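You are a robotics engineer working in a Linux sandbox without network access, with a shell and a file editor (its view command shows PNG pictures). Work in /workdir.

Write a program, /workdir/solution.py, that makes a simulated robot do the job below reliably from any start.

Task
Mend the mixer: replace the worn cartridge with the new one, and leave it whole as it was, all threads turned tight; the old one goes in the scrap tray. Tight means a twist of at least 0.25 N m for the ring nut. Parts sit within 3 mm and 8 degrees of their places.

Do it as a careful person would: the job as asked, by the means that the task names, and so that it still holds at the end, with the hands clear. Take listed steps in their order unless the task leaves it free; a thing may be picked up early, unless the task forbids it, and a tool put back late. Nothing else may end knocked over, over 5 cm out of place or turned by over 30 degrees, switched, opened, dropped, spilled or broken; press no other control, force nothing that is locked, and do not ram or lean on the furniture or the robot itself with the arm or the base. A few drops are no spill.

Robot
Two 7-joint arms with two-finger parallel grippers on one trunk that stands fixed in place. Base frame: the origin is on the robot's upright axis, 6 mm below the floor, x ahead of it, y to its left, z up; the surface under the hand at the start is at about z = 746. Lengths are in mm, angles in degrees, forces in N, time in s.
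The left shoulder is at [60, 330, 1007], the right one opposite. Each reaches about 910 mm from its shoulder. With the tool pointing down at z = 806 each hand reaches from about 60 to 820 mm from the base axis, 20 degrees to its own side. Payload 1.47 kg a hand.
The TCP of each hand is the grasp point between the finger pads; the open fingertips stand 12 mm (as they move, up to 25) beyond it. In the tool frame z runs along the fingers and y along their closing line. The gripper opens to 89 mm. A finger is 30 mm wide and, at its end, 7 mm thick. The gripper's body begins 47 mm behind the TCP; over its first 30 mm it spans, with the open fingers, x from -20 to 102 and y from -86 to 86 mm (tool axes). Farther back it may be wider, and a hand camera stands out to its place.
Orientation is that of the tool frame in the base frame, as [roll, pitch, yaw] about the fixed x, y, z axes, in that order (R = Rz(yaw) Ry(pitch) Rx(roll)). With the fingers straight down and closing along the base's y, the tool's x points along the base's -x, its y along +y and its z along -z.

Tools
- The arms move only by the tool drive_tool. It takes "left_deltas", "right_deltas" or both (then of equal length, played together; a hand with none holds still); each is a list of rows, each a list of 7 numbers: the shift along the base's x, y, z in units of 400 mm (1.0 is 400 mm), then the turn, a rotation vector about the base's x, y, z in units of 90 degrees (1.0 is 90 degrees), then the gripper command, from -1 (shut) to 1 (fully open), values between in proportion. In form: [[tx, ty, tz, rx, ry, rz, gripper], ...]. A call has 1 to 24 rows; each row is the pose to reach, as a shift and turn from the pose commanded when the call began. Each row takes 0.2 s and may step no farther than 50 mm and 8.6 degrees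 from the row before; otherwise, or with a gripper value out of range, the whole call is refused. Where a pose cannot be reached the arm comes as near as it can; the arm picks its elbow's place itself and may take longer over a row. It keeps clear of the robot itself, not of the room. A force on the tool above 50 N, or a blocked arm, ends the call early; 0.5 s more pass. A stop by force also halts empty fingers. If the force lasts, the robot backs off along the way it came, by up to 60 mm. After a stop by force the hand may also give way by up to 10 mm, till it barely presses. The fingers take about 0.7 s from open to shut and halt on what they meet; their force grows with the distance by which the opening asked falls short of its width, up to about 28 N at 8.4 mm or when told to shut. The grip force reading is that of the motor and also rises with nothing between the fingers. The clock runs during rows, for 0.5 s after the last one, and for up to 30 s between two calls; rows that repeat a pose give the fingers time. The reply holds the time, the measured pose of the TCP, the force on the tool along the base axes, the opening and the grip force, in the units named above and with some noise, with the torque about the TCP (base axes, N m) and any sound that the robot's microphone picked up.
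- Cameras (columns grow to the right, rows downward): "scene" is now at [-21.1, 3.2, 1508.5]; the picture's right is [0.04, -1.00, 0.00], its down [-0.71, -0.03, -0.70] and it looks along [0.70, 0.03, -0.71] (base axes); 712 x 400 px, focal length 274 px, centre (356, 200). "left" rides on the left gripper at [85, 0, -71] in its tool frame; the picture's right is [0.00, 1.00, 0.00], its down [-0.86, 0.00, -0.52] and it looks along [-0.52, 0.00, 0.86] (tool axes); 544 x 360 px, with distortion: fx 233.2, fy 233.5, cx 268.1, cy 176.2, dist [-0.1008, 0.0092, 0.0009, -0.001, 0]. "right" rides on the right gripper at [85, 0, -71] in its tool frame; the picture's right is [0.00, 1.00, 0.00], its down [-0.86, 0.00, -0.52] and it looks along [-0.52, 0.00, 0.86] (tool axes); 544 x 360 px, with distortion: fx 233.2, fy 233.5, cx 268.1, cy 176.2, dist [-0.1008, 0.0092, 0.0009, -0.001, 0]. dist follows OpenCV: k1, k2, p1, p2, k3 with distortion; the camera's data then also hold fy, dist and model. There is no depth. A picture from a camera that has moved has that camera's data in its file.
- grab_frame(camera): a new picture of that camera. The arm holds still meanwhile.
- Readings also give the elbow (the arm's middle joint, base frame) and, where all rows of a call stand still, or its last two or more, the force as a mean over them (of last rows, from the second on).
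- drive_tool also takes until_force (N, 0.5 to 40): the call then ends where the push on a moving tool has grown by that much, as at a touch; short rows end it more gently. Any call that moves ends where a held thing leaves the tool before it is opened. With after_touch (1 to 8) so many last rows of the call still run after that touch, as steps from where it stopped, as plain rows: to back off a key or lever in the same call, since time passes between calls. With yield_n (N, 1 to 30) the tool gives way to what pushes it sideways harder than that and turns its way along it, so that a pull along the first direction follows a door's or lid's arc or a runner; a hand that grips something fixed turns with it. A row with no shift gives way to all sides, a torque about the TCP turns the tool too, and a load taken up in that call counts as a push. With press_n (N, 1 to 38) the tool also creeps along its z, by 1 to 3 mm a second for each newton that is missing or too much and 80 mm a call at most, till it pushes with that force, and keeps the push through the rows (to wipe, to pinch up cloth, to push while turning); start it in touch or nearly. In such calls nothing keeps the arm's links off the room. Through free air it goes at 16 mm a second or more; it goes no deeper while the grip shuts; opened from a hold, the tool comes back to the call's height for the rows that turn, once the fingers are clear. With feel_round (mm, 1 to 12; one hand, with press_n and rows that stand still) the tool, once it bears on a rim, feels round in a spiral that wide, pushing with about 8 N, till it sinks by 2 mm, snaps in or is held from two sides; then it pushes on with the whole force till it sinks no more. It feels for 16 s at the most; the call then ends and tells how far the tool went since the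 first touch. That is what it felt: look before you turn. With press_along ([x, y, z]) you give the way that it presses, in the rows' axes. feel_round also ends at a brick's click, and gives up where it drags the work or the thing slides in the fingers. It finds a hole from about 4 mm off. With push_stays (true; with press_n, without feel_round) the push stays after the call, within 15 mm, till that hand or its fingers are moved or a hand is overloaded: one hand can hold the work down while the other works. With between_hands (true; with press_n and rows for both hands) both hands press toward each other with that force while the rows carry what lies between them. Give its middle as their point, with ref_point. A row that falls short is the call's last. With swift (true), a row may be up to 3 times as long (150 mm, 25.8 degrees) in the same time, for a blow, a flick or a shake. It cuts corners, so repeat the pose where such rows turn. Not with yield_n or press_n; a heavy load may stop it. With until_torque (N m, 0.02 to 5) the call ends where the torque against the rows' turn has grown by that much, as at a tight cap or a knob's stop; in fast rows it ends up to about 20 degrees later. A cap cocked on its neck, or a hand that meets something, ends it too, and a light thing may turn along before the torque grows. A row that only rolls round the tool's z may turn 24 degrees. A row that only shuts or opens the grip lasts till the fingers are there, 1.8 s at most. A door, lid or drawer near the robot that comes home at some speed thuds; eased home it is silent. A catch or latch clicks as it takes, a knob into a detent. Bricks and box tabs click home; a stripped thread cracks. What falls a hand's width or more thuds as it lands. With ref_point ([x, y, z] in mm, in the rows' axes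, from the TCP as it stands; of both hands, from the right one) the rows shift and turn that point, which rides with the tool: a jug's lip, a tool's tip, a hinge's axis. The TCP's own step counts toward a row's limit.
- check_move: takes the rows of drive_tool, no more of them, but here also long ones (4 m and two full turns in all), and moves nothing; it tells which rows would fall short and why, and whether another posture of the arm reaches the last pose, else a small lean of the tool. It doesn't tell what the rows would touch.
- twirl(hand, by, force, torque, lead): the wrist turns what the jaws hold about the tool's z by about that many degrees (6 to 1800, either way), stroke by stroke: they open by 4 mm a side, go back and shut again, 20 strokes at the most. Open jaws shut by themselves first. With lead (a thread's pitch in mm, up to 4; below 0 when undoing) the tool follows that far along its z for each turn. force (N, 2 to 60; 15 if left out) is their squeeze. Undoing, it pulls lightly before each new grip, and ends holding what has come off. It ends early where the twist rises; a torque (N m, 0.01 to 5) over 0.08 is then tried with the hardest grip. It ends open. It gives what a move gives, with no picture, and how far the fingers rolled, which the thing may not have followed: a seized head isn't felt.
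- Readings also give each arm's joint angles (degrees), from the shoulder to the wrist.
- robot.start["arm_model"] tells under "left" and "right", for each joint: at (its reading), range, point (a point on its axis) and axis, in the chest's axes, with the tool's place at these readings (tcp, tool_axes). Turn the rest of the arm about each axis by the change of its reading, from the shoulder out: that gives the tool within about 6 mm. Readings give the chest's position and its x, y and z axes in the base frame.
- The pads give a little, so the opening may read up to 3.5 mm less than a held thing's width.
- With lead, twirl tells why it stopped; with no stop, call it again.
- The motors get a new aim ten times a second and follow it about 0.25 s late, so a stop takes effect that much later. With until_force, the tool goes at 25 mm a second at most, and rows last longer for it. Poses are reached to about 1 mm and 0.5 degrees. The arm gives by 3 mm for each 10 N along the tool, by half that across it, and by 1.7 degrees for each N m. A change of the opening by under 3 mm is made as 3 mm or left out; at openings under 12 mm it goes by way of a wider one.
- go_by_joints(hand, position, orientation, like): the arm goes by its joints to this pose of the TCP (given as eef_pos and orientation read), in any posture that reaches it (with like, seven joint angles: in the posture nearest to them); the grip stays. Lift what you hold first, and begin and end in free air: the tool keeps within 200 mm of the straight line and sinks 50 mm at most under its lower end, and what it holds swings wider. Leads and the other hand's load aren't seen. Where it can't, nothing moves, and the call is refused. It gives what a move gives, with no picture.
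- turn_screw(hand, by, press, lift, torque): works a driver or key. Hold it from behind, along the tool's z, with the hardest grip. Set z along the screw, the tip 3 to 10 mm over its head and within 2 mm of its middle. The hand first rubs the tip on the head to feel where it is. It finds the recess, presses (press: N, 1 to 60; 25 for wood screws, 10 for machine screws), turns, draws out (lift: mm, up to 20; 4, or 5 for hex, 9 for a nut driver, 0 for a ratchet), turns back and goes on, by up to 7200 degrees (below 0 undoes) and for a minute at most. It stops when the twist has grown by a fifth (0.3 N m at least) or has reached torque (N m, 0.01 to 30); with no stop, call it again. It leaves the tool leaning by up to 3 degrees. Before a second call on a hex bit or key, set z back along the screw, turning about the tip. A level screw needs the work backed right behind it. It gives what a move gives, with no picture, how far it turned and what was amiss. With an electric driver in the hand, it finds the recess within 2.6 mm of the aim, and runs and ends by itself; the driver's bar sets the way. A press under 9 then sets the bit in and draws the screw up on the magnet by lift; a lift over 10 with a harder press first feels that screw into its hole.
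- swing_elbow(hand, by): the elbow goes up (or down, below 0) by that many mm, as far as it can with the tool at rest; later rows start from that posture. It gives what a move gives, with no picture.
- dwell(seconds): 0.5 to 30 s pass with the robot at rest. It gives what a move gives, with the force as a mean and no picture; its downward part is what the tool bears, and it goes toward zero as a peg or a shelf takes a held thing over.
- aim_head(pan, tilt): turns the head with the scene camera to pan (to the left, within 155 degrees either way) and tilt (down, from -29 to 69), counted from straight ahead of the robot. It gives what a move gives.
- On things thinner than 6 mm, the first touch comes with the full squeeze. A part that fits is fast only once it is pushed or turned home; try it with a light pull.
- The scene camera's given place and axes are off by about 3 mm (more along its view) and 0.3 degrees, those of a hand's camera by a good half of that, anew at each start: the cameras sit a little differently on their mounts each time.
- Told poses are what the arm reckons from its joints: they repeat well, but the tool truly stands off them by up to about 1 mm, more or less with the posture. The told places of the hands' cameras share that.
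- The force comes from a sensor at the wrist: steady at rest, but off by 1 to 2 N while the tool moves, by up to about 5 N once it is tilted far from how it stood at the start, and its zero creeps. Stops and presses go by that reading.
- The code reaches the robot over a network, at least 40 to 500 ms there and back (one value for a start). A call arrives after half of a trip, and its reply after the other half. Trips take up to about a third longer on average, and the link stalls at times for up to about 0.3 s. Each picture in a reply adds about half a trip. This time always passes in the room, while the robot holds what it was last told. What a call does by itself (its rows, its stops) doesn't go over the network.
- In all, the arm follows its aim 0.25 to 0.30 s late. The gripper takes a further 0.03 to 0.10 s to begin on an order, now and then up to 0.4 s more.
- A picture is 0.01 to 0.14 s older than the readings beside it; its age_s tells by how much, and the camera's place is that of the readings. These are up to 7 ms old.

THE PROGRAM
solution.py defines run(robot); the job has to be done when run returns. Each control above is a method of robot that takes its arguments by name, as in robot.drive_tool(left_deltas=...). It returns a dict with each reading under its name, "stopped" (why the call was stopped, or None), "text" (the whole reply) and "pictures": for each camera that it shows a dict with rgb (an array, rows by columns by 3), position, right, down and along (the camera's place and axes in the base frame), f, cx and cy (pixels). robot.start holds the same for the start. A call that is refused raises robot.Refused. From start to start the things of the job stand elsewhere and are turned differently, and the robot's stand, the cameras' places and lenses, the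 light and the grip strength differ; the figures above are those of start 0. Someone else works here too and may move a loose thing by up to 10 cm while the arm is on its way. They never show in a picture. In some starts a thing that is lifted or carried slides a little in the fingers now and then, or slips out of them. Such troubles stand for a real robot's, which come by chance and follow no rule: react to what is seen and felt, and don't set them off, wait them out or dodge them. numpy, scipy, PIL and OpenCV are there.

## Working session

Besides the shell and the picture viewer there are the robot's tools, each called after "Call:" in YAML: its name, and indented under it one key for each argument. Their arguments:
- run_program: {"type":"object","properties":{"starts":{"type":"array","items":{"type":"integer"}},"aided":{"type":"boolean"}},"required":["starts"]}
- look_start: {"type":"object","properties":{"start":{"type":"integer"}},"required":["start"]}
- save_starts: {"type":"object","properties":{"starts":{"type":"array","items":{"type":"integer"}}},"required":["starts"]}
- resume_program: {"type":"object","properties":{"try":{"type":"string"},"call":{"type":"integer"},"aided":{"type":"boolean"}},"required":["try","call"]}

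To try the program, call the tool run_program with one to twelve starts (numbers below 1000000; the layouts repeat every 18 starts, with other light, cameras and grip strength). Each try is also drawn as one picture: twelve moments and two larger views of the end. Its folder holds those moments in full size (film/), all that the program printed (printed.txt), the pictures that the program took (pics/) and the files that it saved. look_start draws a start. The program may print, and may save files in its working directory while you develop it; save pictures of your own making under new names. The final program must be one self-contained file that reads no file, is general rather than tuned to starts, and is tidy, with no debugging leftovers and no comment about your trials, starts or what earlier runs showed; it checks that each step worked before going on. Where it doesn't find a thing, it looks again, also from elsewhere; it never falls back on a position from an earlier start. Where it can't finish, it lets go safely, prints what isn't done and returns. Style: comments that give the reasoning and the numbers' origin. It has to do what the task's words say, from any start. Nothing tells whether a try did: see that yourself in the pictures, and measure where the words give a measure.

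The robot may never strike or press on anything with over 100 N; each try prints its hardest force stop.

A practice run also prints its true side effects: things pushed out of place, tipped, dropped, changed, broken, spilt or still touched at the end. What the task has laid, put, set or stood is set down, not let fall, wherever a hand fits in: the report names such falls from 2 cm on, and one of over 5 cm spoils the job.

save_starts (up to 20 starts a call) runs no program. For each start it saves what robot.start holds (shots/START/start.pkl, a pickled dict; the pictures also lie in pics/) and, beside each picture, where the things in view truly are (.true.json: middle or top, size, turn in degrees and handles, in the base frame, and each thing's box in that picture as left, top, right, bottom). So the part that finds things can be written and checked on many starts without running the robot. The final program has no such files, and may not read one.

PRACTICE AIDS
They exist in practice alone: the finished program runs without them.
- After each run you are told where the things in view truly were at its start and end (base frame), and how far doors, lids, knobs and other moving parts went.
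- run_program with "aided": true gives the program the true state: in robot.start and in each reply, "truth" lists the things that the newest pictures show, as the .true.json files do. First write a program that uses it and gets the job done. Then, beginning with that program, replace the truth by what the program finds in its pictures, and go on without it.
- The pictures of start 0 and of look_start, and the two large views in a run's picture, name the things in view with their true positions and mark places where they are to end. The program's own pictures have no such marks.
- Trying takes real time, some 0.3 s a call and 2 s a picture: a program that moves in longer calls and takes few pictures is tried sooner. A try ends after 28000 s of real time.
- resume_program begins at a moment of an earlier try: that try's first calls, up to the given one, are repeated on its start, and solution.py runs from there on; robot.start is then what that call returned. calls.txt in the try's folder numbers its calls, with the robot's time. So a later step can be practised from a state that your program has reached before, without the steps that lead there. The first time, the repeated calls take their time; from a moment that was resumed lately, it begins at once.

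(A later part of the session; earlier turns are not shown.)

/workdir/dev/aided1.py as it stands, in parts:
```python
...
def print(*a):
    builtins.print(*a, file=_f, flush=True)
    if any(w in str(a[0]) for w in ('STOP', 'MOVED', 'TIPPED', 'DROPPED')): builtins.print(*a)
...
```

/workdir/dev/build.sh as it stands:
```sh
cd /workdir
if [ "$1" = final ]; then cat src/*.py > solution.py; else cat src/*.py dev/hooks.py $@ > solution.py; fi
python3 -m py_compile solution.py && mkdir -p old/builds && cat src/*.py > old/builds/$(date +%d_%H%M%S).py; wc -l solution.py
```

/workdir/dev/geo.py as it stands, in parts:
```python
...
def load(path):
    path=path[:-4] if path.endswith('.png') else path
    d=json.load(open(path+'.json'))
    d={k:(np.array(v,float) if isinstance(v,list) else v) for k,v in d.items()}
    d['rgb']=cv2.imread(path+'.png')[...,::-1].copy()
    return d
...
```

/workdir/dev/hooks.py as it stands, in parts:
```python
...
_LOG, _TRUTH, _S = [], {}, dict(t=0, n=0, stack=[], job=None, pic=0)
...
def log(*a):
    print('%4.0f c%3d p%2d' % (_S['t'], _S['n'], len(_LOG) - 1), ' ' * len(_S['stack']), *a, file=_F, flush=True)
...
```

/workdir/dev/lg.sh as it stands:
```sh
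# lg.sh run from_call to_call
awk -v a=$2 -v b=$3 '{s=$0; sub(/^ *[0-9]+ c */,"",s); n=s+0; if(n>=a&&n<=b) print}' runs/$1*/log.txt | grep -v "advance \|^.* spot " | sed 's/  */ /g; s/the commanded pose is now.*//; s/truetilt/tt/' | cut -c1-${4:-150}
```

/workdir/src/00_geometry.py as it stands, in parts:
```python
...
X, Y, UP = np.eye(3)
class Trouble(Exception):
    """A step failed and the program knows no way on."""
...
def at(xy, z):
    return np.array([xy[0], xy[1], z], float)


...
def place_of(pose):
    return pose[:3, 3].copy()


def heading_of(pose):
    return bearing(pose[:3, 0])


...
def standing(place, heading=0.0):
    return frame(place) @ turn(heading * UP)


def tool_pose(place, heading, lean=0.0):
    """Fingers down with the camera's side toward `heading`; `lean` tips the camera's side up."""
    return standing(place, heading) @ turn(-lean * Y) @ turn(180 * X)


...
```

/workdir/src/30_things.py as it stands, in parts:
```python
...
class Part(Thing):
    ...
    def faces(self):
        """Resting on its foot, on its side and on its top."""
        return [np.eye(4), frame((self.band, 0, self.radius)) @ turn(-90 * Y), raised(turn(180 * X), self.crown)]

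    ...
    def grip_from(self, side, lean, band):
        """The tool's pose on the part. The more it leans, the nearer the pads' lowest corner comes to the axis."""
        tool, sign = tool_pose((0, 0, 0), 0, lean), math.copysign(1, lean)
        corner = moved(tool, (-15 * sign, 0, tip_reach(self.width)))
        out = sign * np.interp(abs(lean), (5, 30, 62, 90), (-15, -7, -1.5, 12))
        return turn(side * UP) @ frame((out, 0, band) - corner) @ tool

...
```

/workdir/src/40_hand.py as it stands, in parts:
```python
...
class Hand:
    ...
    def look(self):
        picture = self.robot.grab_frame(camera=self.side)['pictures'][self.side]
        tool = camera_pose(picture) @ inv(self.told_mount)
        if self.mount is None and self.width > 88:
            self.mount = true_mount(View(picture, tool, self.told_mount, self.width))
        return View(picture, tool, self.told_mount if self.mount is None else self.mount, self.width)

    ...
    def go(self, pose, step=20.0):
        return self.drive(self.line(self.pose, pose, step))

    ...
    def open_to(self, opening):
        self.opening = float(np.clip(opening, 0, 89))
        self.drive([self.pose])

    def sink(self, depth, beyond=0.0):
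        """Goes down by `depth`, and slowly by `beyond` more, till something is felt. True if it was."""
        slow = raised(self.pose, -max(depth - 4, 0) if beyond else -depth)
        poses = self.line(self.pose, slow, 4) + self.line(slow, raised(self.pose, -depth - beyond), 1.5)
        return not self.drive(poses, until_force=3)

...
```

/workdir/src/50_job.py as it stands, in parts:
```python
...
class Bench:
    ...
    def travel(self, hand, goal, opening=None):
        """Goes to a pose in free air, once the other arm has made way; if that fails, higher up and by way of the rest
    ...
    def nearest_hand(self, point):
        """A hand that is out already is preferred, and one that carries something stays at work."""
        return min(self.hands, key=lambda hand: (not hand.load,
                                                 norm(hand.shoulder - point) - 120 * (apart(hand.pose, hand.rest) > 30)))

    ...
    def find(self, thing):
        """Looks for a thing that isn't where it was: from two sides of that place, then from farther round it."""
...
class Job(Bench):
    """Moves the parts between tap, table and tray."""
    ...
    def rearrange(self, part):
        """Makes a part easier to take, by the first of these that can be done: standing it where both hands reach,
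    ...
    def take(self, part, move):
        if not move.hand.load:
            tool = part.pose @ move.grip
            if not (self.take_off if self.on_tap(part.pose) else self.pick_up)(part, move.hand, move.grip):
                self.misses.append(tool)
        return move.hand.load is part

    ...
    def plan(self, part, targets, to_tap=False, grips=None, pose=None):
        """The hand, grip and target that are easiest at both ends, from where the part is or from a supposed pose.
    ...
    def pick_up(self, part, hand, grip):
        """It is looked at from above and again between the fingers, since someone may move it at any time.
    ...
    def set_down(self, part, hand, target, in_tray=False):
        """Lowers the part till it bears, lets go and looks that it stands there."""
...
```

```bash
cd /workdir && cat dev/t18.py dev/t13.py; grep -h "strain -1" runs/034*/log.txt | sed 's/.*strain -1//' | tr '\n' ';'; sed -n 305,312p runs/034_start205/calls.txt; awk '$1>=307 && $1<=311' runs/034_start205/log.joints;  awk '$1>=329 && $1<=332' runs/034_start205/log.joints; awk '$1>=352 && $1<=355' runs/034_start205/log.joints; grep -h "left the tool" data/*/log.txt | sed 's/  */ /g' | cut -c1-90; grep -c "left the tool" data/02[6-8]*/log.txt data/031*/log.txt data/034*/log.txt | grep -v ":0"
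```

```text
from lib import *
# raw + overlay at the pose logged next: NAME run:k,k ...
A,B=[],[]
for a in sys.argv[2:]:
    d,ks=a.split(':'); L=session(runs(d)[0])
    for k in map(int,ks.split(',')):
        e=L[k]; T=things(L)[sys.argv[1]]; v=view(e)
        j=k+1
        while j<len(L)-1 and L[j]['tag']==e['tag'] and 'confirm' in e['tag']: j+=1
        n=L[min(j,len(L)-1)]; P=np.array(n['poses'][T.name])
        if e['load']==T.name: P=v.tool@inv(np.array(e['grip']))
        t=seen_truth(e,T.name)
        c=np.array(t['centre']) if t else moved(P,T.tall/2*UP)
        q=v.project(c); h=max(T.radius*1.6,np.ptp(T.shape.points,axis=0).max()*0.7)*233/norm(c-v.eye)*float(os.environ.get('Z',1.0))
        kw=dict(box=np.array((q[0]-h,q[1]-h,q[0]+h,q[1]+h)),sc=300/(2*h),label=f'{d[-3:]} {k} {t and t.get("tilt")}')
        A+=[draw(v,[],**kw)]; B+=[draw(v,[(T.shape,P)],**kw)]
ims=[]
for i in range(0,len(A),5): ims+=(A[i:i+5]+[A[0]*0]*5)[:5]+(B[i:i+5]+[A[0]*0]*5)[:5]
sheet(ims,5)
from lib import *
# raw crops round a thing's logged pose: NAME run:k,k ...
ims=[]
for a in sys.argv[2:]:
    d,ks=a.split(':'); L=session(runs(d)[0])
    for k in map(int,ks.split(',')):
        e=L[k]; T=things(L)[sys.argv[1]]; v=view(e)
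        P=np.array(L[min(k+1,len(L)-1)]['poses'][sys.argv[1]])
        if e['load']==sys.argv[1]: P=v.tool@inv(np.array(e['grip']))
        t=seen_truth(e,sys.argv[1])
        c=np.array(t['centre']) if t else moved(P,T.tall/2*UP)
        q=v.project(c); h=max(T.radius*1.6,np.ptp(T.shape.points,axis=0).max()*0.7)*233/norm(c-v.eye)*1.15
        ims+=[draw(v,[],box=np.array((q[0]-h,q[1]-h,q[0]+h,q[1]+h)),sc=300/(2*h),label=f'{d[-3:]} {k} {t and t.get("tilt")}')]
sheet(ims,5)
 False n16 gone 29.6 peak 17.5 side 3.3 gap -0.5 ; True n5 gone 1.6 peak 13.6 side 5.1 ; True n8 gone 1.3 peak 20.1 side 6.9 ; False n15 gone 28.9 peak 15.7 side 3.8 gap -0.7 ; True n8 gone 1.4 peak 23.6 side 6.6 ; True n9 gone 1.4 peak 27.3 side 7.5 ; False n15 gone 28.4 peak 17.4 side 5.6 gap -0.3 ; True n7 gone 2.4 peak 19.3 side 2.8 ; True n8 gone 1.7 peak 24.8 side 7.5 ; False n16 gone 31.2 peak 15.7 side 5.5 gap 0.2 ; True n7 gone 1.7 peak 19.4 side 5.1 ; True n7 gone 1.7 peak 18.7 side 5.3 ; False n16 gone 29.3 peak 17.3 side 5.9 gap -0.7 ; True n6 gone 1.6 peak 15.9 side 4.7 ; True n9 gone 1.8 peak 24.5 side 7.7 ; False n16 gone 31.5 peak 17.6 side 5.6 gap -0.8 ; True n6 gone 1.7 peak 16.2 side 4.4 ; True n9 gone 1.6 peak 27.1 side 7.0 ; False n15 gone 30.9 peak 15.6 side 4.8 gap -1.0 ; True n9 gone 2.4 peak 26.8 side 4.2 ; True n7 gone 1.7 peak 19.5 side 5.0 ; False n15 gone 29.0 peak 19.0 side 6.8 gap 0.2 ; True n5 gone 1.7 peak 14.9 side 3.9 ; True n8 gone 2.3 peak 25.4 side 8.2 ; False n15 gone 28.3 peak 18.0 side 5.3 gap -1.1 ; True n6 gone 1.5 peak 17.7 side 6.2 ; True n9 gone 1.3 peak 24.9 side 6.3 ; False n16 gone 31.5 peak 15.7 side 3.8 gap -0.6 ; True n6 gone 1.5 peak 16.5 side 4.5 ; True n7 gone 1.5 peak 19.2 side 5.0 ; False n16 gone 31.0 peak 15.9 side 5.7 gap -0.9 ; True n7 gone 1.6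 peak 18.2 side 4.2 ; True n10 gone 1.9 peak 29.7 side 7.0 ; False n16 gone 30.3 peak 17.5 side 6.2 gap -0.1 ; True n7 gone 1.8 peak 19.9 side 5.3 ; True n7 gone 1.0 peak 21.9 side 7.2 ;305 774.7 s drive_tool
306 775.6 s drive_tool
307 776.5 s drive_tool
308 777.4 s drive_tool
309 779.3 s drive_tool
310 781.1 s drive_tool
311 784.2 s drive_tool
312 785.7 s drive_tool
307 left 553.0 357.0 759.0 0 | -7.0 24.0 4.0 124.0 -3.0 32.0 8.0 | -0.0 32.0 6.0 232.0
308 left 554.0 357.0 761.0 0 | -7.0 24.0 4.0 123.0 -3.0 33.0 9.0 | 1.0 33.0 7.0 230.0
309 left 554.0 357.0 761.0 0 | -7.0 24.0 4.0 123.0 -3.0 33.0 9.0 | 1.0 33.0 7.0 230.0
311 left 478.0 295.0 924.0 31 | -1.0 -22.0 7.0 159.0 8.0 12.0 -6.0 | 1.0 12.0 1.0 404.0
329 left 544.0 355.0 760.0 0 | 1.0 23.0 -4.0 125.0 3.0 32.0 -8.0 | -0.0 32.0 -6.0 240.0
330 left 544.0 356.0 760.0 0 | 1.0 23.0 -4.0 125.0 3.0 32.0 -8.0 | -0.0 32.0 -6.0 240.0
332 left 468.0 293.0 924.0 31 | 4.0 -24.0 1.0 162.0 1.0 11.0 -1.0 | 0.0 11.0 0.0 414.0
352 left 540.0 361.0 760.0 0 | 7.0 23.0 -10.0 126.0 8.0 32.0 -30.0 | -0.0 31.0 -25.0 245.0
353 left 541.0 361.0 760.0 0 | 7.0 23.0 -11.0 126.0 8.0 32.0 -30.0 | 0.0 32.0 -24.0 243.0
355 left 464.0 299.0 924.0 31 | 7.0 -25.0 -3.0 162.0 -4.0 12.0 3.0 | -0.0 12.0 -0.0 417.0
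 175 c 73 p12 said: heard: thud | stopped in row 10 (left hand): the held thing left the t
 445 c172 p28 said: heard: thud | stopped in row 9 (left hand): the held thing left the to
 640 c230 p34 said: stopped in row 4 (left hand): the held thing left the tool; the comman
 660 c242 p37 said: heard: thud | stopped in row 15 (left hand): the held thing left the t
 772 c276 p41 said: heard: thud | stopped in row 9 (left hand): the held thing left the to
 330 c 94 p14 said: stopped in row 6 (left hand): the held thing left the tool; the comman
 656 c232 p34 said: stopped in row 4 (left hand): the held thing left the tool; the comman
 105 c 38 p 8 said: heard: thud | stopped in row 7 (left hand): the held thing left the to
 239 c109 p19 said: stopped in row 12 (right hand): the held thing left the tool; the comm
 504 c223 p35 said: stopped in row 5 (left hand): the held thing left the tool; the comman
 644 c263 p43 said: heard: thud | stopped in row 10 (left hand): the held thing left the t
 295 c 86 p14 said: heard: thud | stopped in row 24 (left hand): the held thing left the t
 497 c200 p34 said: stopped in row 7 (left hand): the held thing left the tool; the comman
 168 c 76 p12 said: heard: thud | stopped in row 13 (left hand): the held thing left the t
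 633 c245 p39 said: stopped in row 3 (left hand): the held thing left the tool; the comman
 175 c 77 p12 said: heard: thud | stopped in row 10 (left hand): the held thing left the t
 409 c156 p21 said: stopped in row 4 (right hand): the held thing left the tool; the comma
 462 c198 p28 said: stopped in row 7 (left hand): the held thing left the tool; the comman
 671 c264 p37 said: stopped in row 4 (left hand): the held thing left the tool; the comman
 198 c 81 p12 said: heard: thud | stopped in row 19 (left hand): the held thing left the t
 704 c287 p43 said: heard: thud | stopped in row 10 (left hand): the held thing left the t
 781 c310 p49 said: stopped in row 6 (left hand): the held thing left the tool; the comman
 854 c331 p55 said: stopped in row 6 (left hand): the held thing left the tool; the comman
 928 c354 p61 said: stopped in row 5 (left hand): the held thing left the tool; the comman
 663 c275 p36 said: stopped in row 5 (left hand): the held thing left the tool; the comman
data/027_start149/log.txt:2
data/028_start148/log.txt:2
data/028_start150/log.txt:1
data/028_start152/log.txt:1
data/028_start155/log.txt:1
data/031_start174/log.txt:2
data/031_start176/log.txt:2
data/031_start178/log.txt:1
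data/031_start179/log.txt:1
data/034_start198/log.txt:1
data/034_start201/log.txt:1
data/034_start204/log.txt:1
data/034_start205/log.txt:5
data/034_start208/log.txt:1
```

```bash
cd /workdir && sh dev/lg.sh 034_start204 250 290 140; cd dev; python3 t18.py lever 034_start205:43,49,55,61,67 >/dev/null
```

```text
 654 c250 p37 sink True gap 1.4 
 660 c255 p37 sink True 
 669 c263 p37 said: heard: snap
 671 c264 p37 said: stopped in row 4 (left hand): the held thing left the tool; 
 671 c264 p37 strain -1 True n9 gone 2.4 peak 26.8 side 4.2 
 671 c264 p37 press_home dome True 
 673 c267 p38 rise 0.75 score 55 next 39
 673 c267 p38 seated dome True 
 673 c267 p38 put_on dome True 
 673 c267 p38 bring dome None 
 673 c267 p38 plan lever left cost 1 side 180 lean 0 -> [689.8 223.9 845.5] h179.3 t0.0 
 678 c270 p39 check lever True m0.80 [676.8 374.3 730.7] h179.6 t0.0 ERR [ 1.6 -0.5 0.7] yaw -0.4 tt 0 
 682 c272 p39 sink False 
 682 c273 p40 check lever True m0.75 [677. 374.4 730.7] h179.6 t0.0 ERR [ 1.8 -0.4 0.7] yaw -0.4 tt 0 
 687 c277 p40 grasp lever True dw 0.2 F 27.9 
 687 c277 p40 pick_up lever True 
 692 c279 p41 regard lever m0.82 d[ 0.2 -0. 0. ] rot[ 0. -0. -0.5] ERR [ 1.1 -0.3 -0.9] yaw 0.6 tt 0 
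 699 c284 p41 sink True gap 12.6 
 706 c285 p41 said: the left tool went since the first touch: [-0.9, 0.5, 0.1] | stopped in row 4 (left hand): it sank and bears again, or i
 707 c286 p41 sink True gap 0.8 
```

View /workdir/pics/m.png

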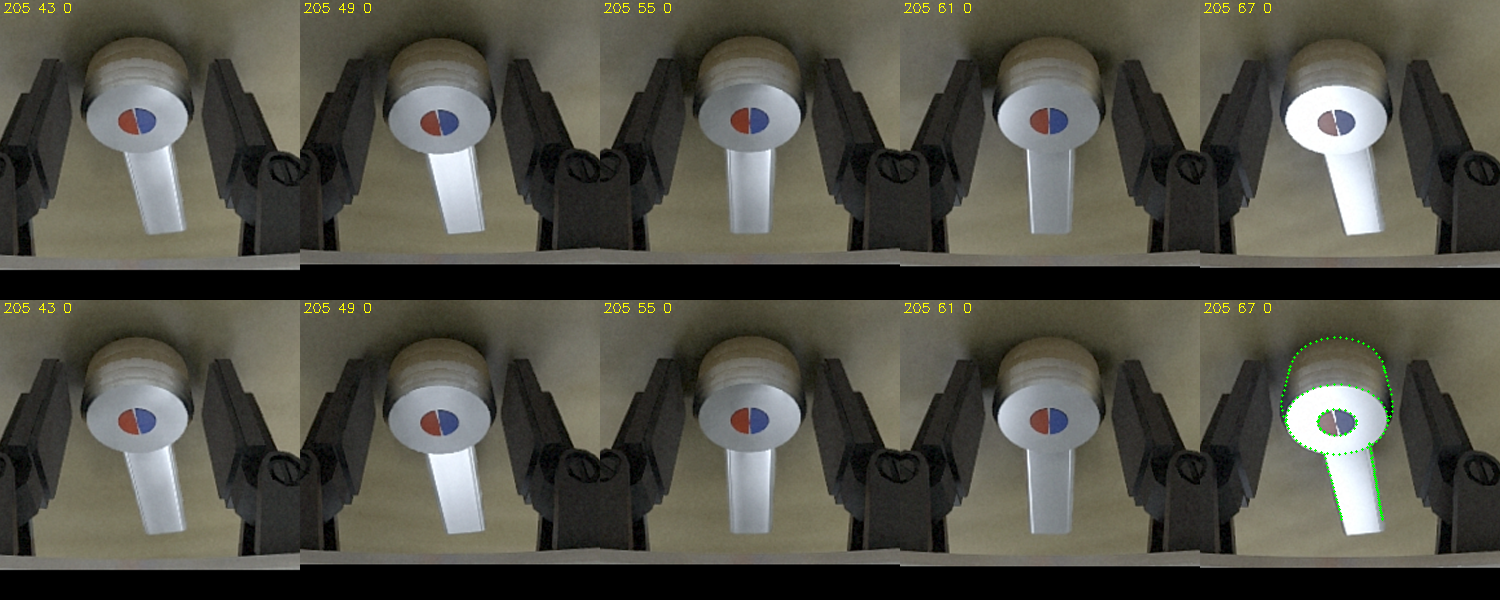

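```bash
cd /workdir && grep -H "torque asked\|fingers rolled" runs/034*/log.txt | sed 's/  */ /g; s/runs.034_//; s/.log.txt//' | cut -c1-150 | grep -v "come off"; cat > solution.py <<'EOF'
import numpy as np
def run(robot):
    def d(rows, **k):
        return robot.drive_tool(left_deltas=rows, **k)
    r = d([[0,0,0,0,0,0,-1]]); r = d([[0,0,0,0,0,0,-1]] * 3)
    print('shut', r['left_grip_width'], r['left_wrist_torque'], r['left_orientation'][2])
    for k in range(30):
        r = d([[0,0,0,0,0,(1 if k < 12 else 3)/90,-1]] * 2)
        print(r['left_orientation'][2], r['left_wrist_torque'][2], end=' | ')
    d([[0,0,0,0,0,0,1]])
EOF
```

```text
start198: 284 c 97 p14 said: fingers rolled: -890.0 | strokes: 6
start198: 642 c244 p36 said: fingers rolled: 1070.0 | strokes: 7
start198: 665 c245 p36 said: fingers rolled: 85.0 | strokes: 3 | stopped: the twist at the wrist rose to the torque asked for
start199: 278 c 95 p14 said: fingers rolled: -890.0 | strokes: 6
start199: 534 c188 p25 said: fingers rolled: 1033.0 | strokes: 8 | stopped: the twist at the wrist rose to the torque asked for
start200: 301 c 89 p14 said: fingers rolled: -890.0 | strokes: 6
start200: 543 c185 p25 said: fingers rolled: 1053.0 | strokes: 8 | stopped: the twist at the wrist rose to the torque asked for
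start201: 278 c 94 p14 said: fingers rolled: -900.0 | strokes: 6
start201: 602 c238 p36 said: fingers rolled: 923.0 | strokes: 8 | stopped: the twist at the wrist rose to the torque asked for
start202: 316 c 96 p14 said: fingers rolled: -890.0 | strokes: 6
start202: 618 c202 p25 said: fingers rolled: 1060.0 | strokes: 7
start202: 652 c203 p25 said: fingers rolled: 182.0 | strokes: 4 | stopped: the twist at the wrist rose to the torque asked for
start203: 304 c 93 p14 said: fingers rolled: -900.0 | strokes: 6
start203: 586 c191 p25 said: fingers rolled: 1070.0 | strokes: 7
start203: 622 c192 p25 said: fingers rolled: 226.0 | strokes: 4 | stopped: the twist at the wrist rose to the torque asked for
start204: 277 c 90 p14 said: fingers rolled: -870.0 | strokes: 6
start204: 565 c204 p29 said: fingers rolled: 1090.0 | strokes: 7
start204: 590 c205 p29 said: fingers rolled: 133.0 | strokes: 3 | stopped: the twist at the wrist rose to the torque asked for
start205: 299 c 97 p16 said: fingers rolled: -890.0 | strokes: 6
start205: 590 c225 p32 said: fingers rolled: 1070.0 | strokes: 7
start205: 614 c226 p32 said: fingers rolled: 83.0 | strokes: 3 | stopped: the twist at the wrist rose to the torque asked for
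start206: 320 c 92 p14 said: fingers rolled: -900.0 | strokes: 6
start206: 654 c211 p29 said: fingers rolled: 1060.0 | strokes: 7
start206: 690 c212 p29 said: fingers rolled: 242.0 | strokes: 4 | stopped: the twist at the wrist rose to the torque asked for
start207: 279 c 95 p14 said: fingers rolled: -900.0 | strokes: 6
start207: 520 c195 p25 said: fingers rolled: 946.0 | strokes: 8 | stopped: the twist at the wrist rose to the torque asked for
start208: 285 c 95 p14 said: fingers rolled: -870.0 | strokes: 6
start208: 542 c205 p25 said: fingers rolled: 1080.0 | strokes: 7
start208: 566 c206 p25 said: fingers rolled: 55.0 | strokes: 2 | stopped: the twist at the wrist rose to the torque asked for
start209: 325 c 93 p14 said: fingers rolled: -880.0 | strokes: 6
start209: 689 c209 p30 said: fingers rolled: 1090.0 | strokes: 7
start209: 713 c210 p30 said: fingers rolled: 54.0 | strokes: 2 | stopped: the twist at the wrist rose to the torque asked for
```

Call:
resume_program:
  try: "034_start199"
  call: 188
  aided: true

```text
start 199: the program ran to its end; ended at 570 s after 33 calls; force stops 0; side effects: none; picture: runs/035_start199/film.png
truly, at the start (base frame, mm): new cartridge middle [722.0, -26.0, 779.0], turned 88.0 degrees; dome cover middle [680.0, 137.0, 844.0], turned -88.0 degrees; tap lever middle [649.0, 136.0, 878.0], turned -88.0 degrees; scrap top [611.0, -83.0, 746.0], turned -5.0 degrees; scrap tray middle [611.0, -83.0, 756.0], turned -5.0 degrees
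truly, at the end (base frame, mm): new cartridge middle [679.0, 137.0, 842.0], turned -90.0 degrees; hot stop ring middle [526.0, 42.0, 746.0], turned -88.0 degrees; ring nut middle [680.0, 137.0, 840.0], turned 0.0 degrees; dome cover middle [518.0, 226.0, 760.0], turned -88.0 degrees; tap lever middle [640.0, 290.0, 757.0], turned -87.0 degrees; worn cartridge middle [612.0, -83.0, 783.0], turned -109.0 degrees; scrap top [611.0, -83.0, 746.0], turned -5.0 degrees; leaflet middle [902.0, 136.0, 878.0], turned -97.0 degrees; scrap tray middle [611.0, -83.0, 756.0], turned -5.0 degrees
shut 46.4 [-0.48, -0.43, 0.01] -131.9
-131.7 -0.24 | -131.0 -0.46 | -130.3 -0.45 | -129.4 -0.64 | -128.5 -0.63 | -127.5 -0.75 | -126.5 -0.63 | -125.2 -0.53 | -124.5 -0.62 | -123.1 -0.42 | -121.7 -0.36 | -121.0 -0.42 | -117.8 -0.36 | -114.9 -0.34 | -111.9 -0.26 | -108.6 -0.13 | -106.3 -0.45 | -103.5 -0.65 | -99.8 -0.32 | -96.8 -0.24 | -93.3 -0.12 | -90.1 0.02 | -87.1 -0.05 | -84.4 0.01 | -81.2 -0.04 | -78.1 -0.02 | -75.1 -0.04 | -72.4 -0.04 | -69.2 -0.01 | -66.2 -0.04 |
```

Call:
resume_program:
  try: "034_start209"
  call: 210
  aided: true

```text
start 209: the program ran to its end; ended at 758 s after 33 calls; force stops 0; side effects: none; picture: runs/036_start209/film.png
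truly, at the start (base frame, mm): new cartridge middle [576.0, 206.0, 768.0], turned 123.0 degrees; dome cover middle [703.0, 304.0, 834.0], turned -84.0 degrees; tap lever middle [673.0, 300.0, 867.0], turned -84.0 degrees; scrap top [546.0, 56.0, 735.0], turned -102.0 degrees; scrap tray middle [546.0, 56.0, 745.0], turned -102.0 degrees
truly, at the end (base frame, mm): new cartridge middle [702.0, 304.0, 831.0], turned -84.0 degrees; hot stop ring middle [502.0, 270.0, 736.0], turned -84.0 degrees; ring nut middle [703.0, 304.0, 829.0], turned -160.0 degrees; dome cover middle [526.0, 376.0, 750.0], turned -84.0 degrees; tap lever middle [635.0, 455.0, 746.0], turned -83.0 degrees; worn cartridge middle [548.0, 56.0, 772.0], turned -102.0 degrees; scrap top [546.0, 56.0, 735.0], turned -102.0 degrees; leaflet middle [901.0, 235.0, 861.0], turned -90.0 degrees; scrap tray middle [546.0, 56.0, 745.0], turned -102.0 degrees
shut 46.5 [-0.09, 0.24, -0.1] -0.4
-0.2 -0.4 | 0.5 -0.66 | 1.6 -0.53 | 3.1 -0.56 | 4.1 -0.5 | 5.2 -0.46 | 6.4 -0.12 | 7.2 -0.2 | 8.9 -0.27 | 9.8 0.1 | 10.8 -0.1 | 11.7 -0.07 | 14.6 -0.03 | 17.5 -0.01 | 20.7 -0.03 | 23.8 -0.03 | 26.5 -0.04 | 29.9 -0.01 | 32.5 -0.02 | 36.0 0.02 | 38.8 -0.02 | 41.8 -0.06 | 44.9 -0.03 | 47.9 0.0 | 50.5 -0.03 | 53.7 -0.05 | 56.6 -0.04 | 59.6 0.0 | 62.8 -0.03 | 65.7 -0.02 |
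```

```bash
cd /workdir; python3 - <<'EOF'
import json
for r in ('199','205','203'):
    L=json.load(open(f'runs/034_start{r}/log.json'))
    print(r,[(k,e['tag']) for k,e in enumerate(L) if 'stop ring' in e['tag']])
EOF
```

```text
199 [(13, 'set_down stop ring'), (14, 'set_down stop ring'), (27, 'pick_up stop ring'), (28, 'pick_up stop ring'), (29, 'put_on stop ring'), (30, 'put_on stop ring/seated stop ring')]
205 [(13, 'bring stop ring/find stop ring'), (14, 'bring stop ring/find stop ring'), (15, 'confirm stop ring'), (16, 'confirm stop ring'), (34, 'pick_up stop ring'), (35, 'pick_up stop ring'), (36, 'put_on stop ring'), (37, 'put_on stop ring/seated stop ring')]
203 [(13, 'set_down stop ring'), (14, 'set_down stop ring'), (27, 'pick_up stop ring'), (28, 'pick_up stop ring'), (29, 'put_on stop ring'), (30, 'put_on stop ring/seated stop ring')]
```

```bash
cd /workdir/dev && python3 t13.py "stop ring" 034_start199:13,14,28,29,30 034_start205:15,16,35,36,37 034_start203:13,14,28,29,30
```

```text
(no output)
```

View /workdir/pics/m.png

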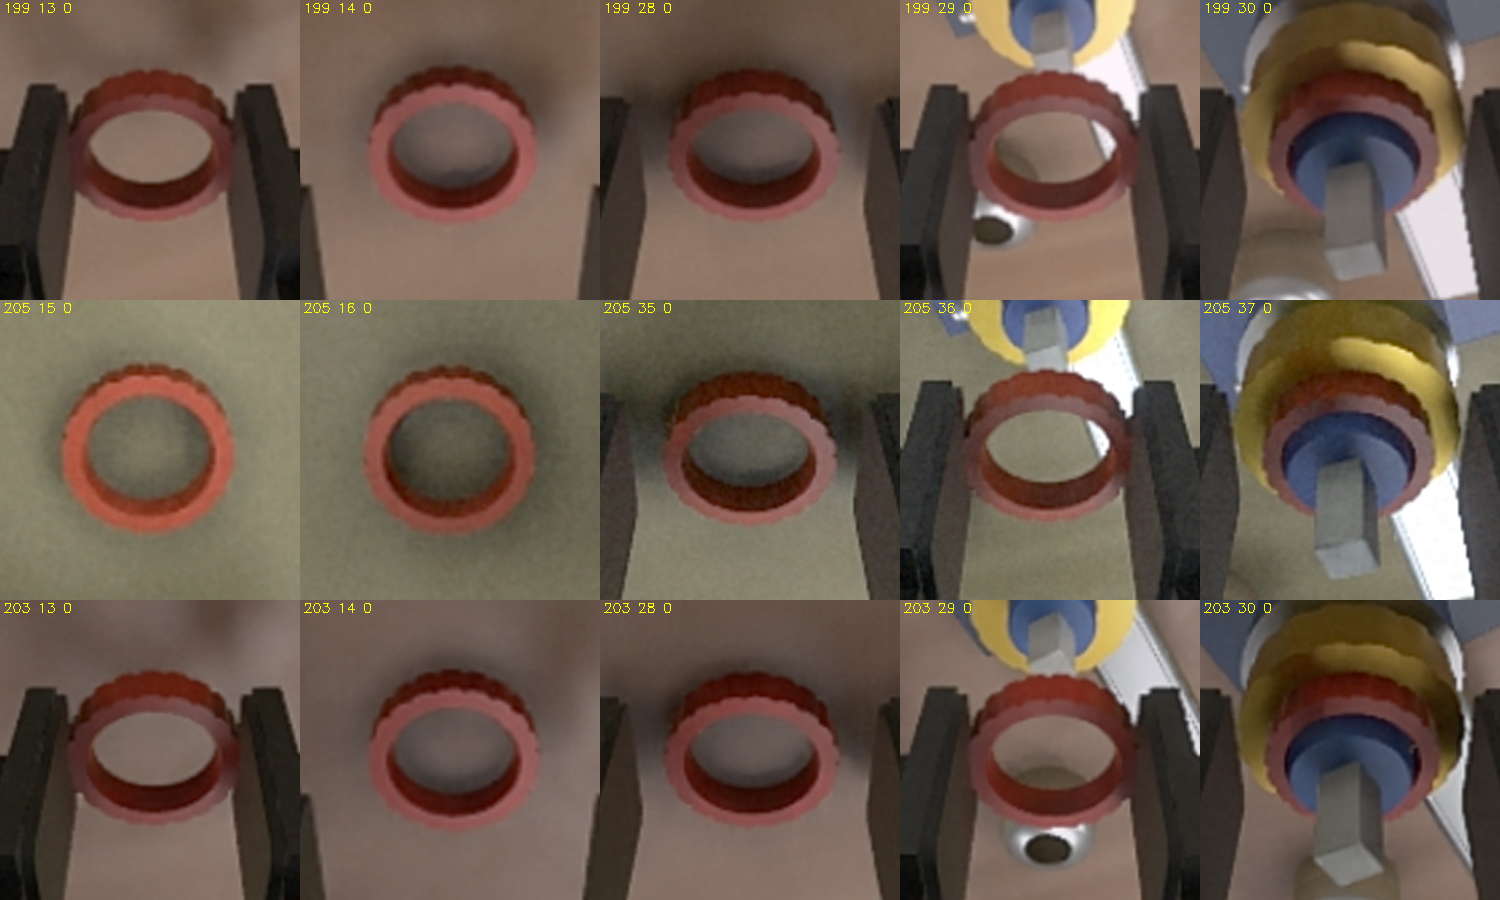

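View /workdir/runs/034_start205/film.png

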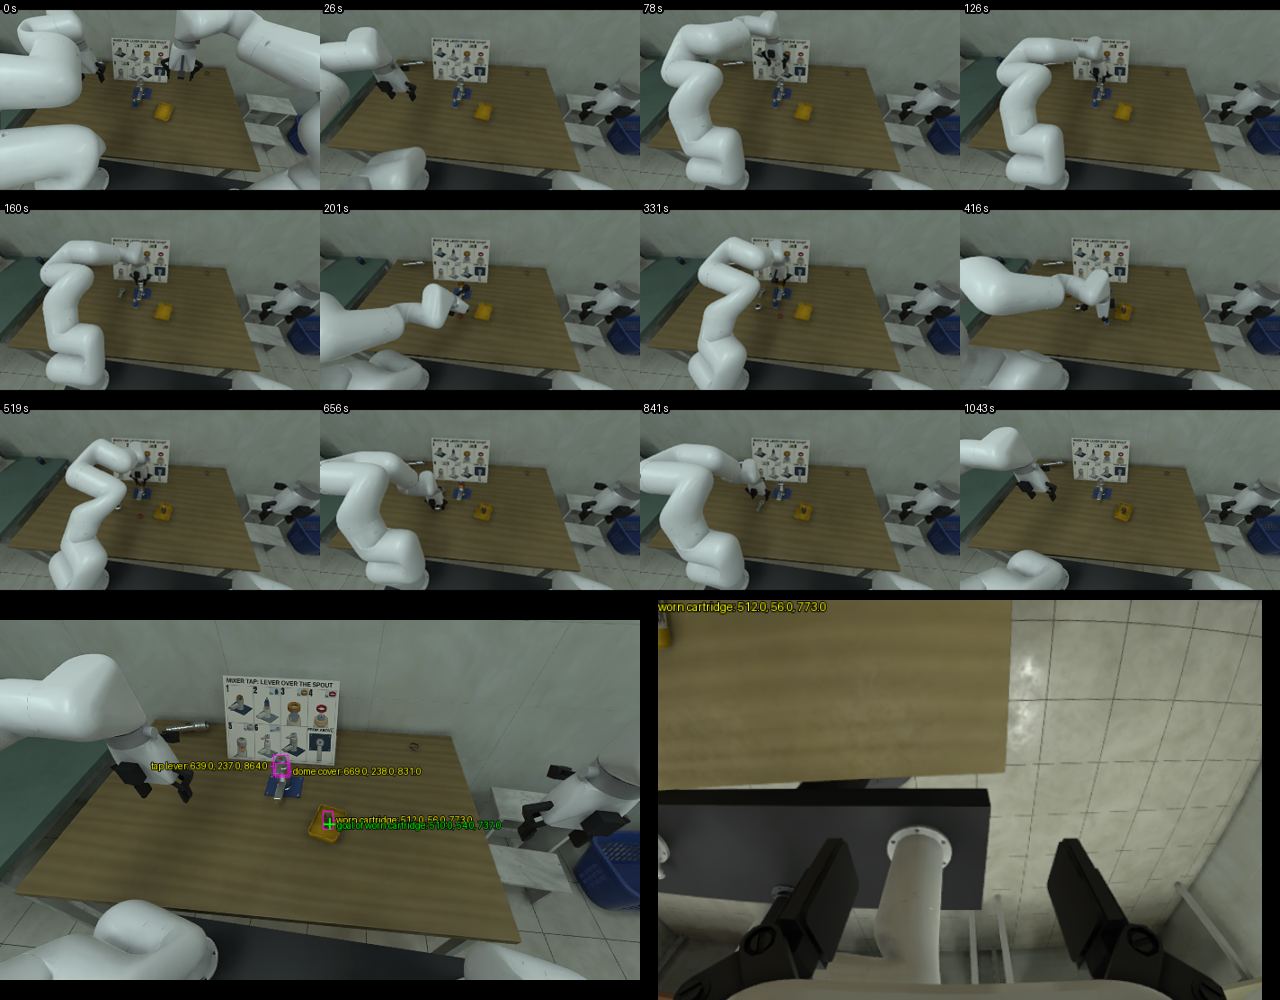

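```bash
cd /workdir && python3 - <<'EOF'
import json, glob, collections
C=collections.defaultdict(set)
for f in sorted(glob.glob('data/*/log.json')):
    try: L=json.load(open(f))
    except Exception: continue
    if not isinstance(L, list): continue
    for k,e in enumerate(L):
        for t in e.get('truth') or []:
            if t.get('tilt',0)>20 and t['name'] not in('leaflet',): C[t['name'], round(t['tilt']/30)*30].add(f.split('/')[1][:3]+'_'+f.split('/')[1][9:])
for k in sorted(C): print(k, sorted(C[k]))
print([t for t in L[20]['truth'] if 'stop' in t['name']])
EOF
```

```text
('dome cover', 90) ['030_156', '030_157', '030_158']
('dome cover', 180) ['030_156', '030_158']
('hot stop ring', 90) ['027_149', '031_178']
('new cartridge', 30) ['033_182']
('new cartridge', 90) ['032_181', '032_182', '033_182']
('ring nut', 90) ['032_181']
('ring nut', 180) ['031_176', '032_181']
('tap lever', 90) ['029_157', '030_157', '030_158']
('tap lever', 180) ['028_150', '029_157', '030_157', '030_158']
('worn cartridge', 30) ['027_145', '027_146', '027_150']
('worn cartridge', 90) ['032_180', '032_182', '033_182']
[{'name': 'hot stop ring', 'centre': [502.0, 270.0, 736.0], 'size': [33.0, 33.0, 8.0], 'yaw': -84.0, 'tilt': 0, 'foot_top_z': [731.0, 740.0]}]
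```

```bash
cd /workdir && python3 - <<'EOF'
import json, glob
for r in ('027_start149','031_start178'):
    L=json.load(open(f'data/{r}/log.json'))
    print(r,[(k,e['tag'][:14],[ (t['tilt'],t['yaw']) for t in e['truth'] if 'stop' in t['name']]) for k,e in enumerate(L) if 'stop ring' in e['tag']])
EOF
cat > dev/flip.py <<'EOF'

_bring2 = Job.bring
def _b2(self, part, goal):
    _bring2(self, part, goal)
    if part.name == 'stop ring':
        hand = self.fitter
        for _ in range(4):
            grip = part.grip_from(-90 - heading_of(part.pose), -40, part.band)
            if self.pick_up(part, hand, grip):
                P = tool_pose(at(place_of(hand.pose), self.table.level + 90), -90, -40); hand.go(P)
                Q = tool_pose(at(place_of(hand.pose), self.table.level + 90), -90, 75); hand.go(Q)
                hand.sink(45)
                part.pose, hand.load = hand.pose @ inv(part.grip), None
                hand.open_to(60); hand.go(Q); hand.go(tool_pose(place_of(Q), -90, 0))
                self.find(part)
                t = _TRUTH['hot stop ring']; print(t)
                if t['tilt'] > 170: break
        for side in (0, 90, 170, -90):
            self.travel(hand, tool_pose(place_of(part.pose) + 32 * UP, side, 0), 60); hand.look()
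        raise Trouble('flipped')
Job.bring = _b2
EOF
sh dev/build.sh dev/flip.py
```

```text
027_start149 [(13, 'bring stop rin', [(0, -89.0)]), (14, 'bring stop rin', [(0, -89.0)]), (35, 'pick_up stop r', [(0, -89.0)]), (36, 'pick_up stop r', [(0, -89.0)]), (37, 'set_down stop ', [(2, -89.0)]), (38, 'set_down stop ', [(0, -89.0)]), (39, 'pick_up stop r', [(0, -89.0)]), (40, 'pick_up stop r', [(0, -89.0)]), (41, 'set_down stop ', [(90, 61.0)]), (42, 'set_down stop ', [(90, 61.0)]), (43, 'pick_up stop r', [(90, 61.0)]), (44, 'pick_up stop r', [(90, 61.0)]), (45, 'set_down stop ', [(90, 91.0)]), (46, 'set_down stop ', [(90, 91.0)]), (47, 'pick_up stop r', [(90, 91.0)]), (48, 'pick_up stop r', [(90, 91.0)]), (49, 'set_down stop ', [(90, 91.0)]), (50, 'set_down stop ', [(90, 91.0)]), (51, 'pick_up stop r', [(90, 91.0)]), (52, 'pick_up stop r', [(90, 91.0)]), (53, 'set_down stop ', [(90, 91.0)]), (54, 'set_down stop ', [(90, 91.0)]), (55, 'pick_up stop r', [(90, 91.0)]), (56, 'pick_up stop r', [(90, 91.0)]), (57, 'set_down stop ', [(90, 91.0)]), (58, 'set_down stop ', [(90, 91.0)]), (59, 'pick_up stop r', [(90, 91.0)]), (60, 'pick_up stop r', [(90, 91.0)]), (61, 'set_down stop ', [(90, 91.0)]), (62, 'set_down stop ', [(90, 91.0)]), (63, 'pick_up stop r', [(90, 91.0)]), (64, 'pick_up stop r', [(90, 91.0)]), (65, 'set_down stop ', [(90, 91.0)]), (66, 'set_down stop ', [(90, 91.0)]), (67, 'set_down stop ', [(90, 91.0)]), (68, 'set_down stop ', [(90, 91.0)]), (69, 'pick_up stop r', [(90, 91.0)]), (70, 'pick_up stop r', [(90, 91.0)]), (71, 'set_down stop ', [(91, 91.0)]), (72, 'set_down stop ', [(90, 91.0)]), (73, 'pick_up stop r', [(90, 91.0)]), (74, 'pick_up stop r', [(90, 91.0)]), (75, 'set_down stop ', [(90, 91.0)]), (76, 'set_down stop ', [(90, 91.0)]), (77, 'pick_up stop r',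 [(90, 91.0)]), (78, 'pick_up stop r', [(90, 91.0)]), (79, 'set_down stop ', [(90, 91.0)]), (80, 'set_down stop ', [(90, 91.0)]), (81, 'pick_up stop r', [(90, 91.0)]), (82, 'pick_up stop r', [(90, 91.0)]), (83, 'set_down stop ', [(90, 91.0)]), (84, 'set_down stop ', [(90, 91.0)]), (85, 'set_down stop ', [(90, 91.0)]), (86, 'set_down stop ', [(90, 91.0)]), (87, 'pick_up stop r', [(90, 91.0)]), (88, 'pick_up stop r', [(90, 91.0)]), (89, 'set_down stop ', [(0, -144.0)]), (90, 'set_down stop ', [(0, -145.0)]), (91, 'pick_up stop r', [(0, -145.0)]), (92, 'pick_up stop r', [(0, -145.0)]), (93, 'put_on stop ri', [(0, -115.0)]), (94, 'put_on stop ri', [(0, -116.0)])]
031_start178 [(13, 'bring stop rin', [(90, 121.0)]), (14, 'bring stop rin', [(90, 121.0)]), (28, 'rearrange stop', [(90, 121.0)]), (29, 'rearrange stop', [(90, 121.0)]), (30, 'rearrange stop', [(90, 120.0)]), (31, 'rearrange stop', [(90, 120.0)]), (32, 'rearrange stop', [(90, 120.0)]), (33, 'rearrange stop', [(90, 120.0)]), (34, 'rearrange stop', [(90, 120.0)]), (35, 'rearrange stop', [(90, 120.0)]), (36, 'rearrange stop', [(90, 120.0)]), (37, 'rearrange stop', [(90, 120.0)]), (38, 'rearrange stop', [(90, 120.0)]), (39, 'rearrange stop', [(90, 120.0)]), (40, 'rearrange stop', [(90, 120.0)]), (41, 'rearrange stop', [(90, 120.0)]), (42, 'rearrange stop', [(90, 120.0)]), (43, 'rearrange stop', [(90, 120.0)]), (44, 'rearrange stop', [(90, 120.0)]), (45, 'rearrange stop', [(90, 120.0)]), (46, 'rearrange stop', [(90, 120.0)]), (47, 'rearrange stop', [(90, 120.0)]), (48, 'rearrange stop', [(90, 111.0)]), (49, 'rearrange stop', [(90, 111.0)]), (50, 'rearrange stop', [(90, 111.0)]), (51, 'rearrange stop', [(90, 111.0)]), (52, 'rearrange stop', [(90, 111.0)]), (53, 'rearrange stop', [(90, 111.0)]), (54, 'rearrange stop', [(90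, 111.0)]), (55, 'rearrange stop', [(90, 111.0)]), (56, 'rearrange stop', [(90, 84.0)]), (57, 'rearrange stop', [(90, 84.0)]), (58, 'rearrange stop', [(90, 84.0)]), (59, 'rearrange stop', [(90, 84.0)]), (60, 'rearrange stop', [(1, 88.0)]), (61, 'rearrange stop', [(0, 88.0)]), (62, 'rearrange stop', [(0, 88.0)]), (63, 'rearrange stop', [(0, 88.0)]), (64, 'rearrange stop', [(0, 88.0)]), (65, 'rearrange stop', [(0, 88.0)]), (66, 'rearrange stop', [(0, 88.0)]), (67, 'rearrange stop', [(0, 88.0)]), (68, 'pick_up stop r', [(0, 88.0)]), (69, 'pick_up stop r', [(0, 88.0)]), (70, 'put_on stop ri', [(0, 118.0)]), (71, 'put_on stop ri', [(0, 117.0)])]
1528 solution.py
```

Call:
run_program:
  starts: [199]
  aided: true

```text
start 199: the program ran to its end; ended at 381 s after 178 calls; force stops 0; side effects: none; picture: runs/037_start199/film.png
truly, at the start (base frame, mm): new cartridge middle [722.0, -26.0, 779.0], turned 88.0 degrees; dome cover middle [680.0, 137.0, 844.0], turned -88.0 degrees; tap lever middle [649.0, 136.0, 878.0], turned -88.0 degrees; scrap top [611.0, -83.0, 746.0], turned -5.0 degrees; scrap tray middle [611.0, -83.0, 756.0], turned -5.0 degrees
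truly, at the end (base frame, mm): new cartridge middle [722.0, -26.0, 779.0], turned 88.0 degrees; hot stop ring middle [528.0, -19.0, 746.0], turned -86.0 degrees; ring nut middle [680.0, 137.0, 840.0], turned -88.0 degrees; dome cover middle [520.0, 229.0, 760.0], turned -88.0 degrees; tap lever middle [646.0, 290.0, 757.0], turned -87.0 degrees; worn cartridge middle [679.0, 137.0, 842.0], turned -88.0 degrees; scrap top [613.0, -86.0, 746.0], turned -4.0 degrees
{'name': 'hot stop ring', 'centre': [528.0, -19.0, 746.0], 'size': [33.0, 33.0, 8.0], 'yaw': -86.0, 'tilt': 0, 'foot_top_z': [742.0, 750.0]}
Stopped: flipped. Not done: stop ring to the table; ring nut to the table; worn cartridge to the tray; new cartridge to the tap; ring nut to the tap; stop ring to the tap; dome to the tap; lever to the tap.
```

```bash
cd /workdir && sh dev/lg.sh 037_start199 84 178 140 | grep -v "sightings\|confirm"
```

```text
 193 c 84 p13 regard stop ring m0.92 d[-0.1 -0.1 0. ] rot[-0. 0. -0.] ERR [ 0.3 -0.5 0.1] yaw -1.0 tt 0 
 197 c 86 p13 sink True gap 0.3 
 199 c 89 p14 check stop ring True m0.89 [526.2 44.1 741.8] h-178.0 t0.0 ERR [ 0.2 -0.9 -0.1] yaw -1.0 tt 0 
 199 c 89 p14 set_down stop ring True 
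 199 c 89 p14 bring stop ring None 
 204 c 91 p15 check stop ring True m0.87 [525.7 44. 741.8] h-178.0 t0.0 ERR [-0.3 -1. -0.1] yaw -1.0 tt 0 
 208 c 93 p15 sink False 
 208 c 94 p16 check stop ring True m0.88 [525.9 44.5 741.8] h-178.0 t0.0 ERR [-0.1 -0.5 -0.1] yaw -1.0 tt 0 
 211 c 97 p16 grasp stop ring True dw 0.1 F 27.5 
 211 c 97 p16 pick_up stop ring True 
 218 c100 p16 sink True gap 75.9 
 244 c113 p20 find stop ring None m0.96 [527.7 -19.6 741.8] h179.9 t0.0 ERR [-0.3 -0.6 -0.1] yaw -4.1 tt 0 
 253 c117 p21 check stop ring True m0.89 [527.7 -20.1 741.8] h179.9 t0.0 ERR [-0.3 -1.1 -0.1] yaw -4.1 tt 0 
 256 c119 p21 sink True 
 278 c130 p26 find stop ring None m0.95 [527.7 -19.5 741.8] h179.9 t0.0 ERR [-0.3 -0.5 -0.1] yaw -4.1 tt 0 
 278 c130 p26 pick_up stop ring False 
 288 c134 p27 check stop ring True m0.90 [527.7 -19.9 741.8] h179.9 t0.0 ERR [-0.3 -0.9 -0.1] yaw -4.1 tt 0 
 290 c136 p27 sink True 
 313 c147 p32 find stop ring None m0.94 [527.6 -19.7 741.8] h179.9 t0.0 ERR [-0.4 -0.7 -0.1] yaw -4.1 tt 0 
 313 c147 p32 pick_up stop ring False 
 322 c151 p33 check stop ring True m0.85 [527.6 -19.7 741.8] h179.9 t0.0 ERR [-0.4 -0.7 -0.1] yaw -4.1 tt 0 
 325 c153 p33 sink True 
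 347 c164 p38 find stop ring None m0.96 [527.8 -19.5 741.8] h179.9 t0.0 ERR [-0.2 -0.5 -0.1] yaw -4.1 tt 0 
 347 c164 p38 pick_up stop ring False 
 381 c178 p42 END cpu 62
```

```bash
cd /workdir && cat > dev/flip.py <<'EOF'

_bring2 = Job.bring
def _b2(self, part, goal):
    _bring2(self, part, goal)
    if part.name == 'stop ring':
        lying = [standing((470, -60, self.table.level), h) @ part.faces()[1] for h in range(0, 360, 30)]
        move = self.plan(part, [(0, p) for p in lying])
        self.take(part, move); self.set_down(part, move.hand, move.target)
        print(_TRUTH['hot stop ring'], move.target[:3, 2], part.pose[:3, 2])
        if move.target[:3, 2] @ part.pose[:3, 2] > 0: part.pose = part.pose @ part.faces()[2]
        self.rearrange(part)
        print(_TRUTH['hot stop ring'])
        hand = self.nearest_hand(place_of(part.pose))
        for side in (0, 90, -90):
            self.travel(hand, tool_pose(place_of(part.pose) + 32 * UP, side, 0), 60); hand.look()
        raise Trouble('flipped')
Job.bring = _b2
EOF
sh dev/build.sh dev/flip.py
```

```text
1524 solution.py
```

Call:
run_program:
  starts: [207]
  aided: true

```text
start 207: the program ran to its end; ended at 298 s after 140 calls; force stops 0; side effects: none; picture: runs/038_start207/film.png
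truly, at the start (base frame, mm): new cartridge middle [527.0, -64.0, 775.0], turned -45.0 degrees; dome cover middle [723.0, 163.0, 840.0], turned -92.0 degrees; tap lever middle [693.0, 164.0, 873.0], turned -92.0 degrees; scrap top [692.0, -88.0, 742.0], turned -79.0 degrees
truly, at the end (base frame, mm): new cartridge middle [527.0, -64.0, 775.0], turned -45.0 degrees; hot stop ring middle [509.0, 123.0, 755.0], turned 30.0 degrees; ring nut middle [723.0, 163.0, 835.0], turned -92.0 degrees; dome cover middle [583.0, 63.0, 756.0], turned -91.0 degrees; tap lever middle [649.0, 319.0, 753.0], turned -91.0 degrees; worn cartridge middle [722.0, 163.0, 837.0], turned -92.0 degrees; scrap top [692.0, -88.0, 742.0], turned -79.0 degrees
{'name': 'hot stop ring', 'centre': [472.0, -59.0, 755.0], 'size': [33.0, 33.0, 8.0], 'yaw': 30.0, 'tilt': 90, 'foot_top_z': [737.0, 774.0]} [-0.5  0.9  0. ] [-0.5  0.9  0. ]
{'name': 'hot stop ring', 'centre': [508.0, 123.0, 755.0], 'size': [33.0, 33.0, 8.0], 'yaw': 30.0, 'tilt': 90, 'foot_top_z': [734.0, 777.0]}
Stopped: flipped. Not done: stop ring to the table; ring nut to the table; worn cartridge to the tray; new cartridge to the tap; ring nut to the tap; stop ring to the tap; dome to the tap; lever to the tap.
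```

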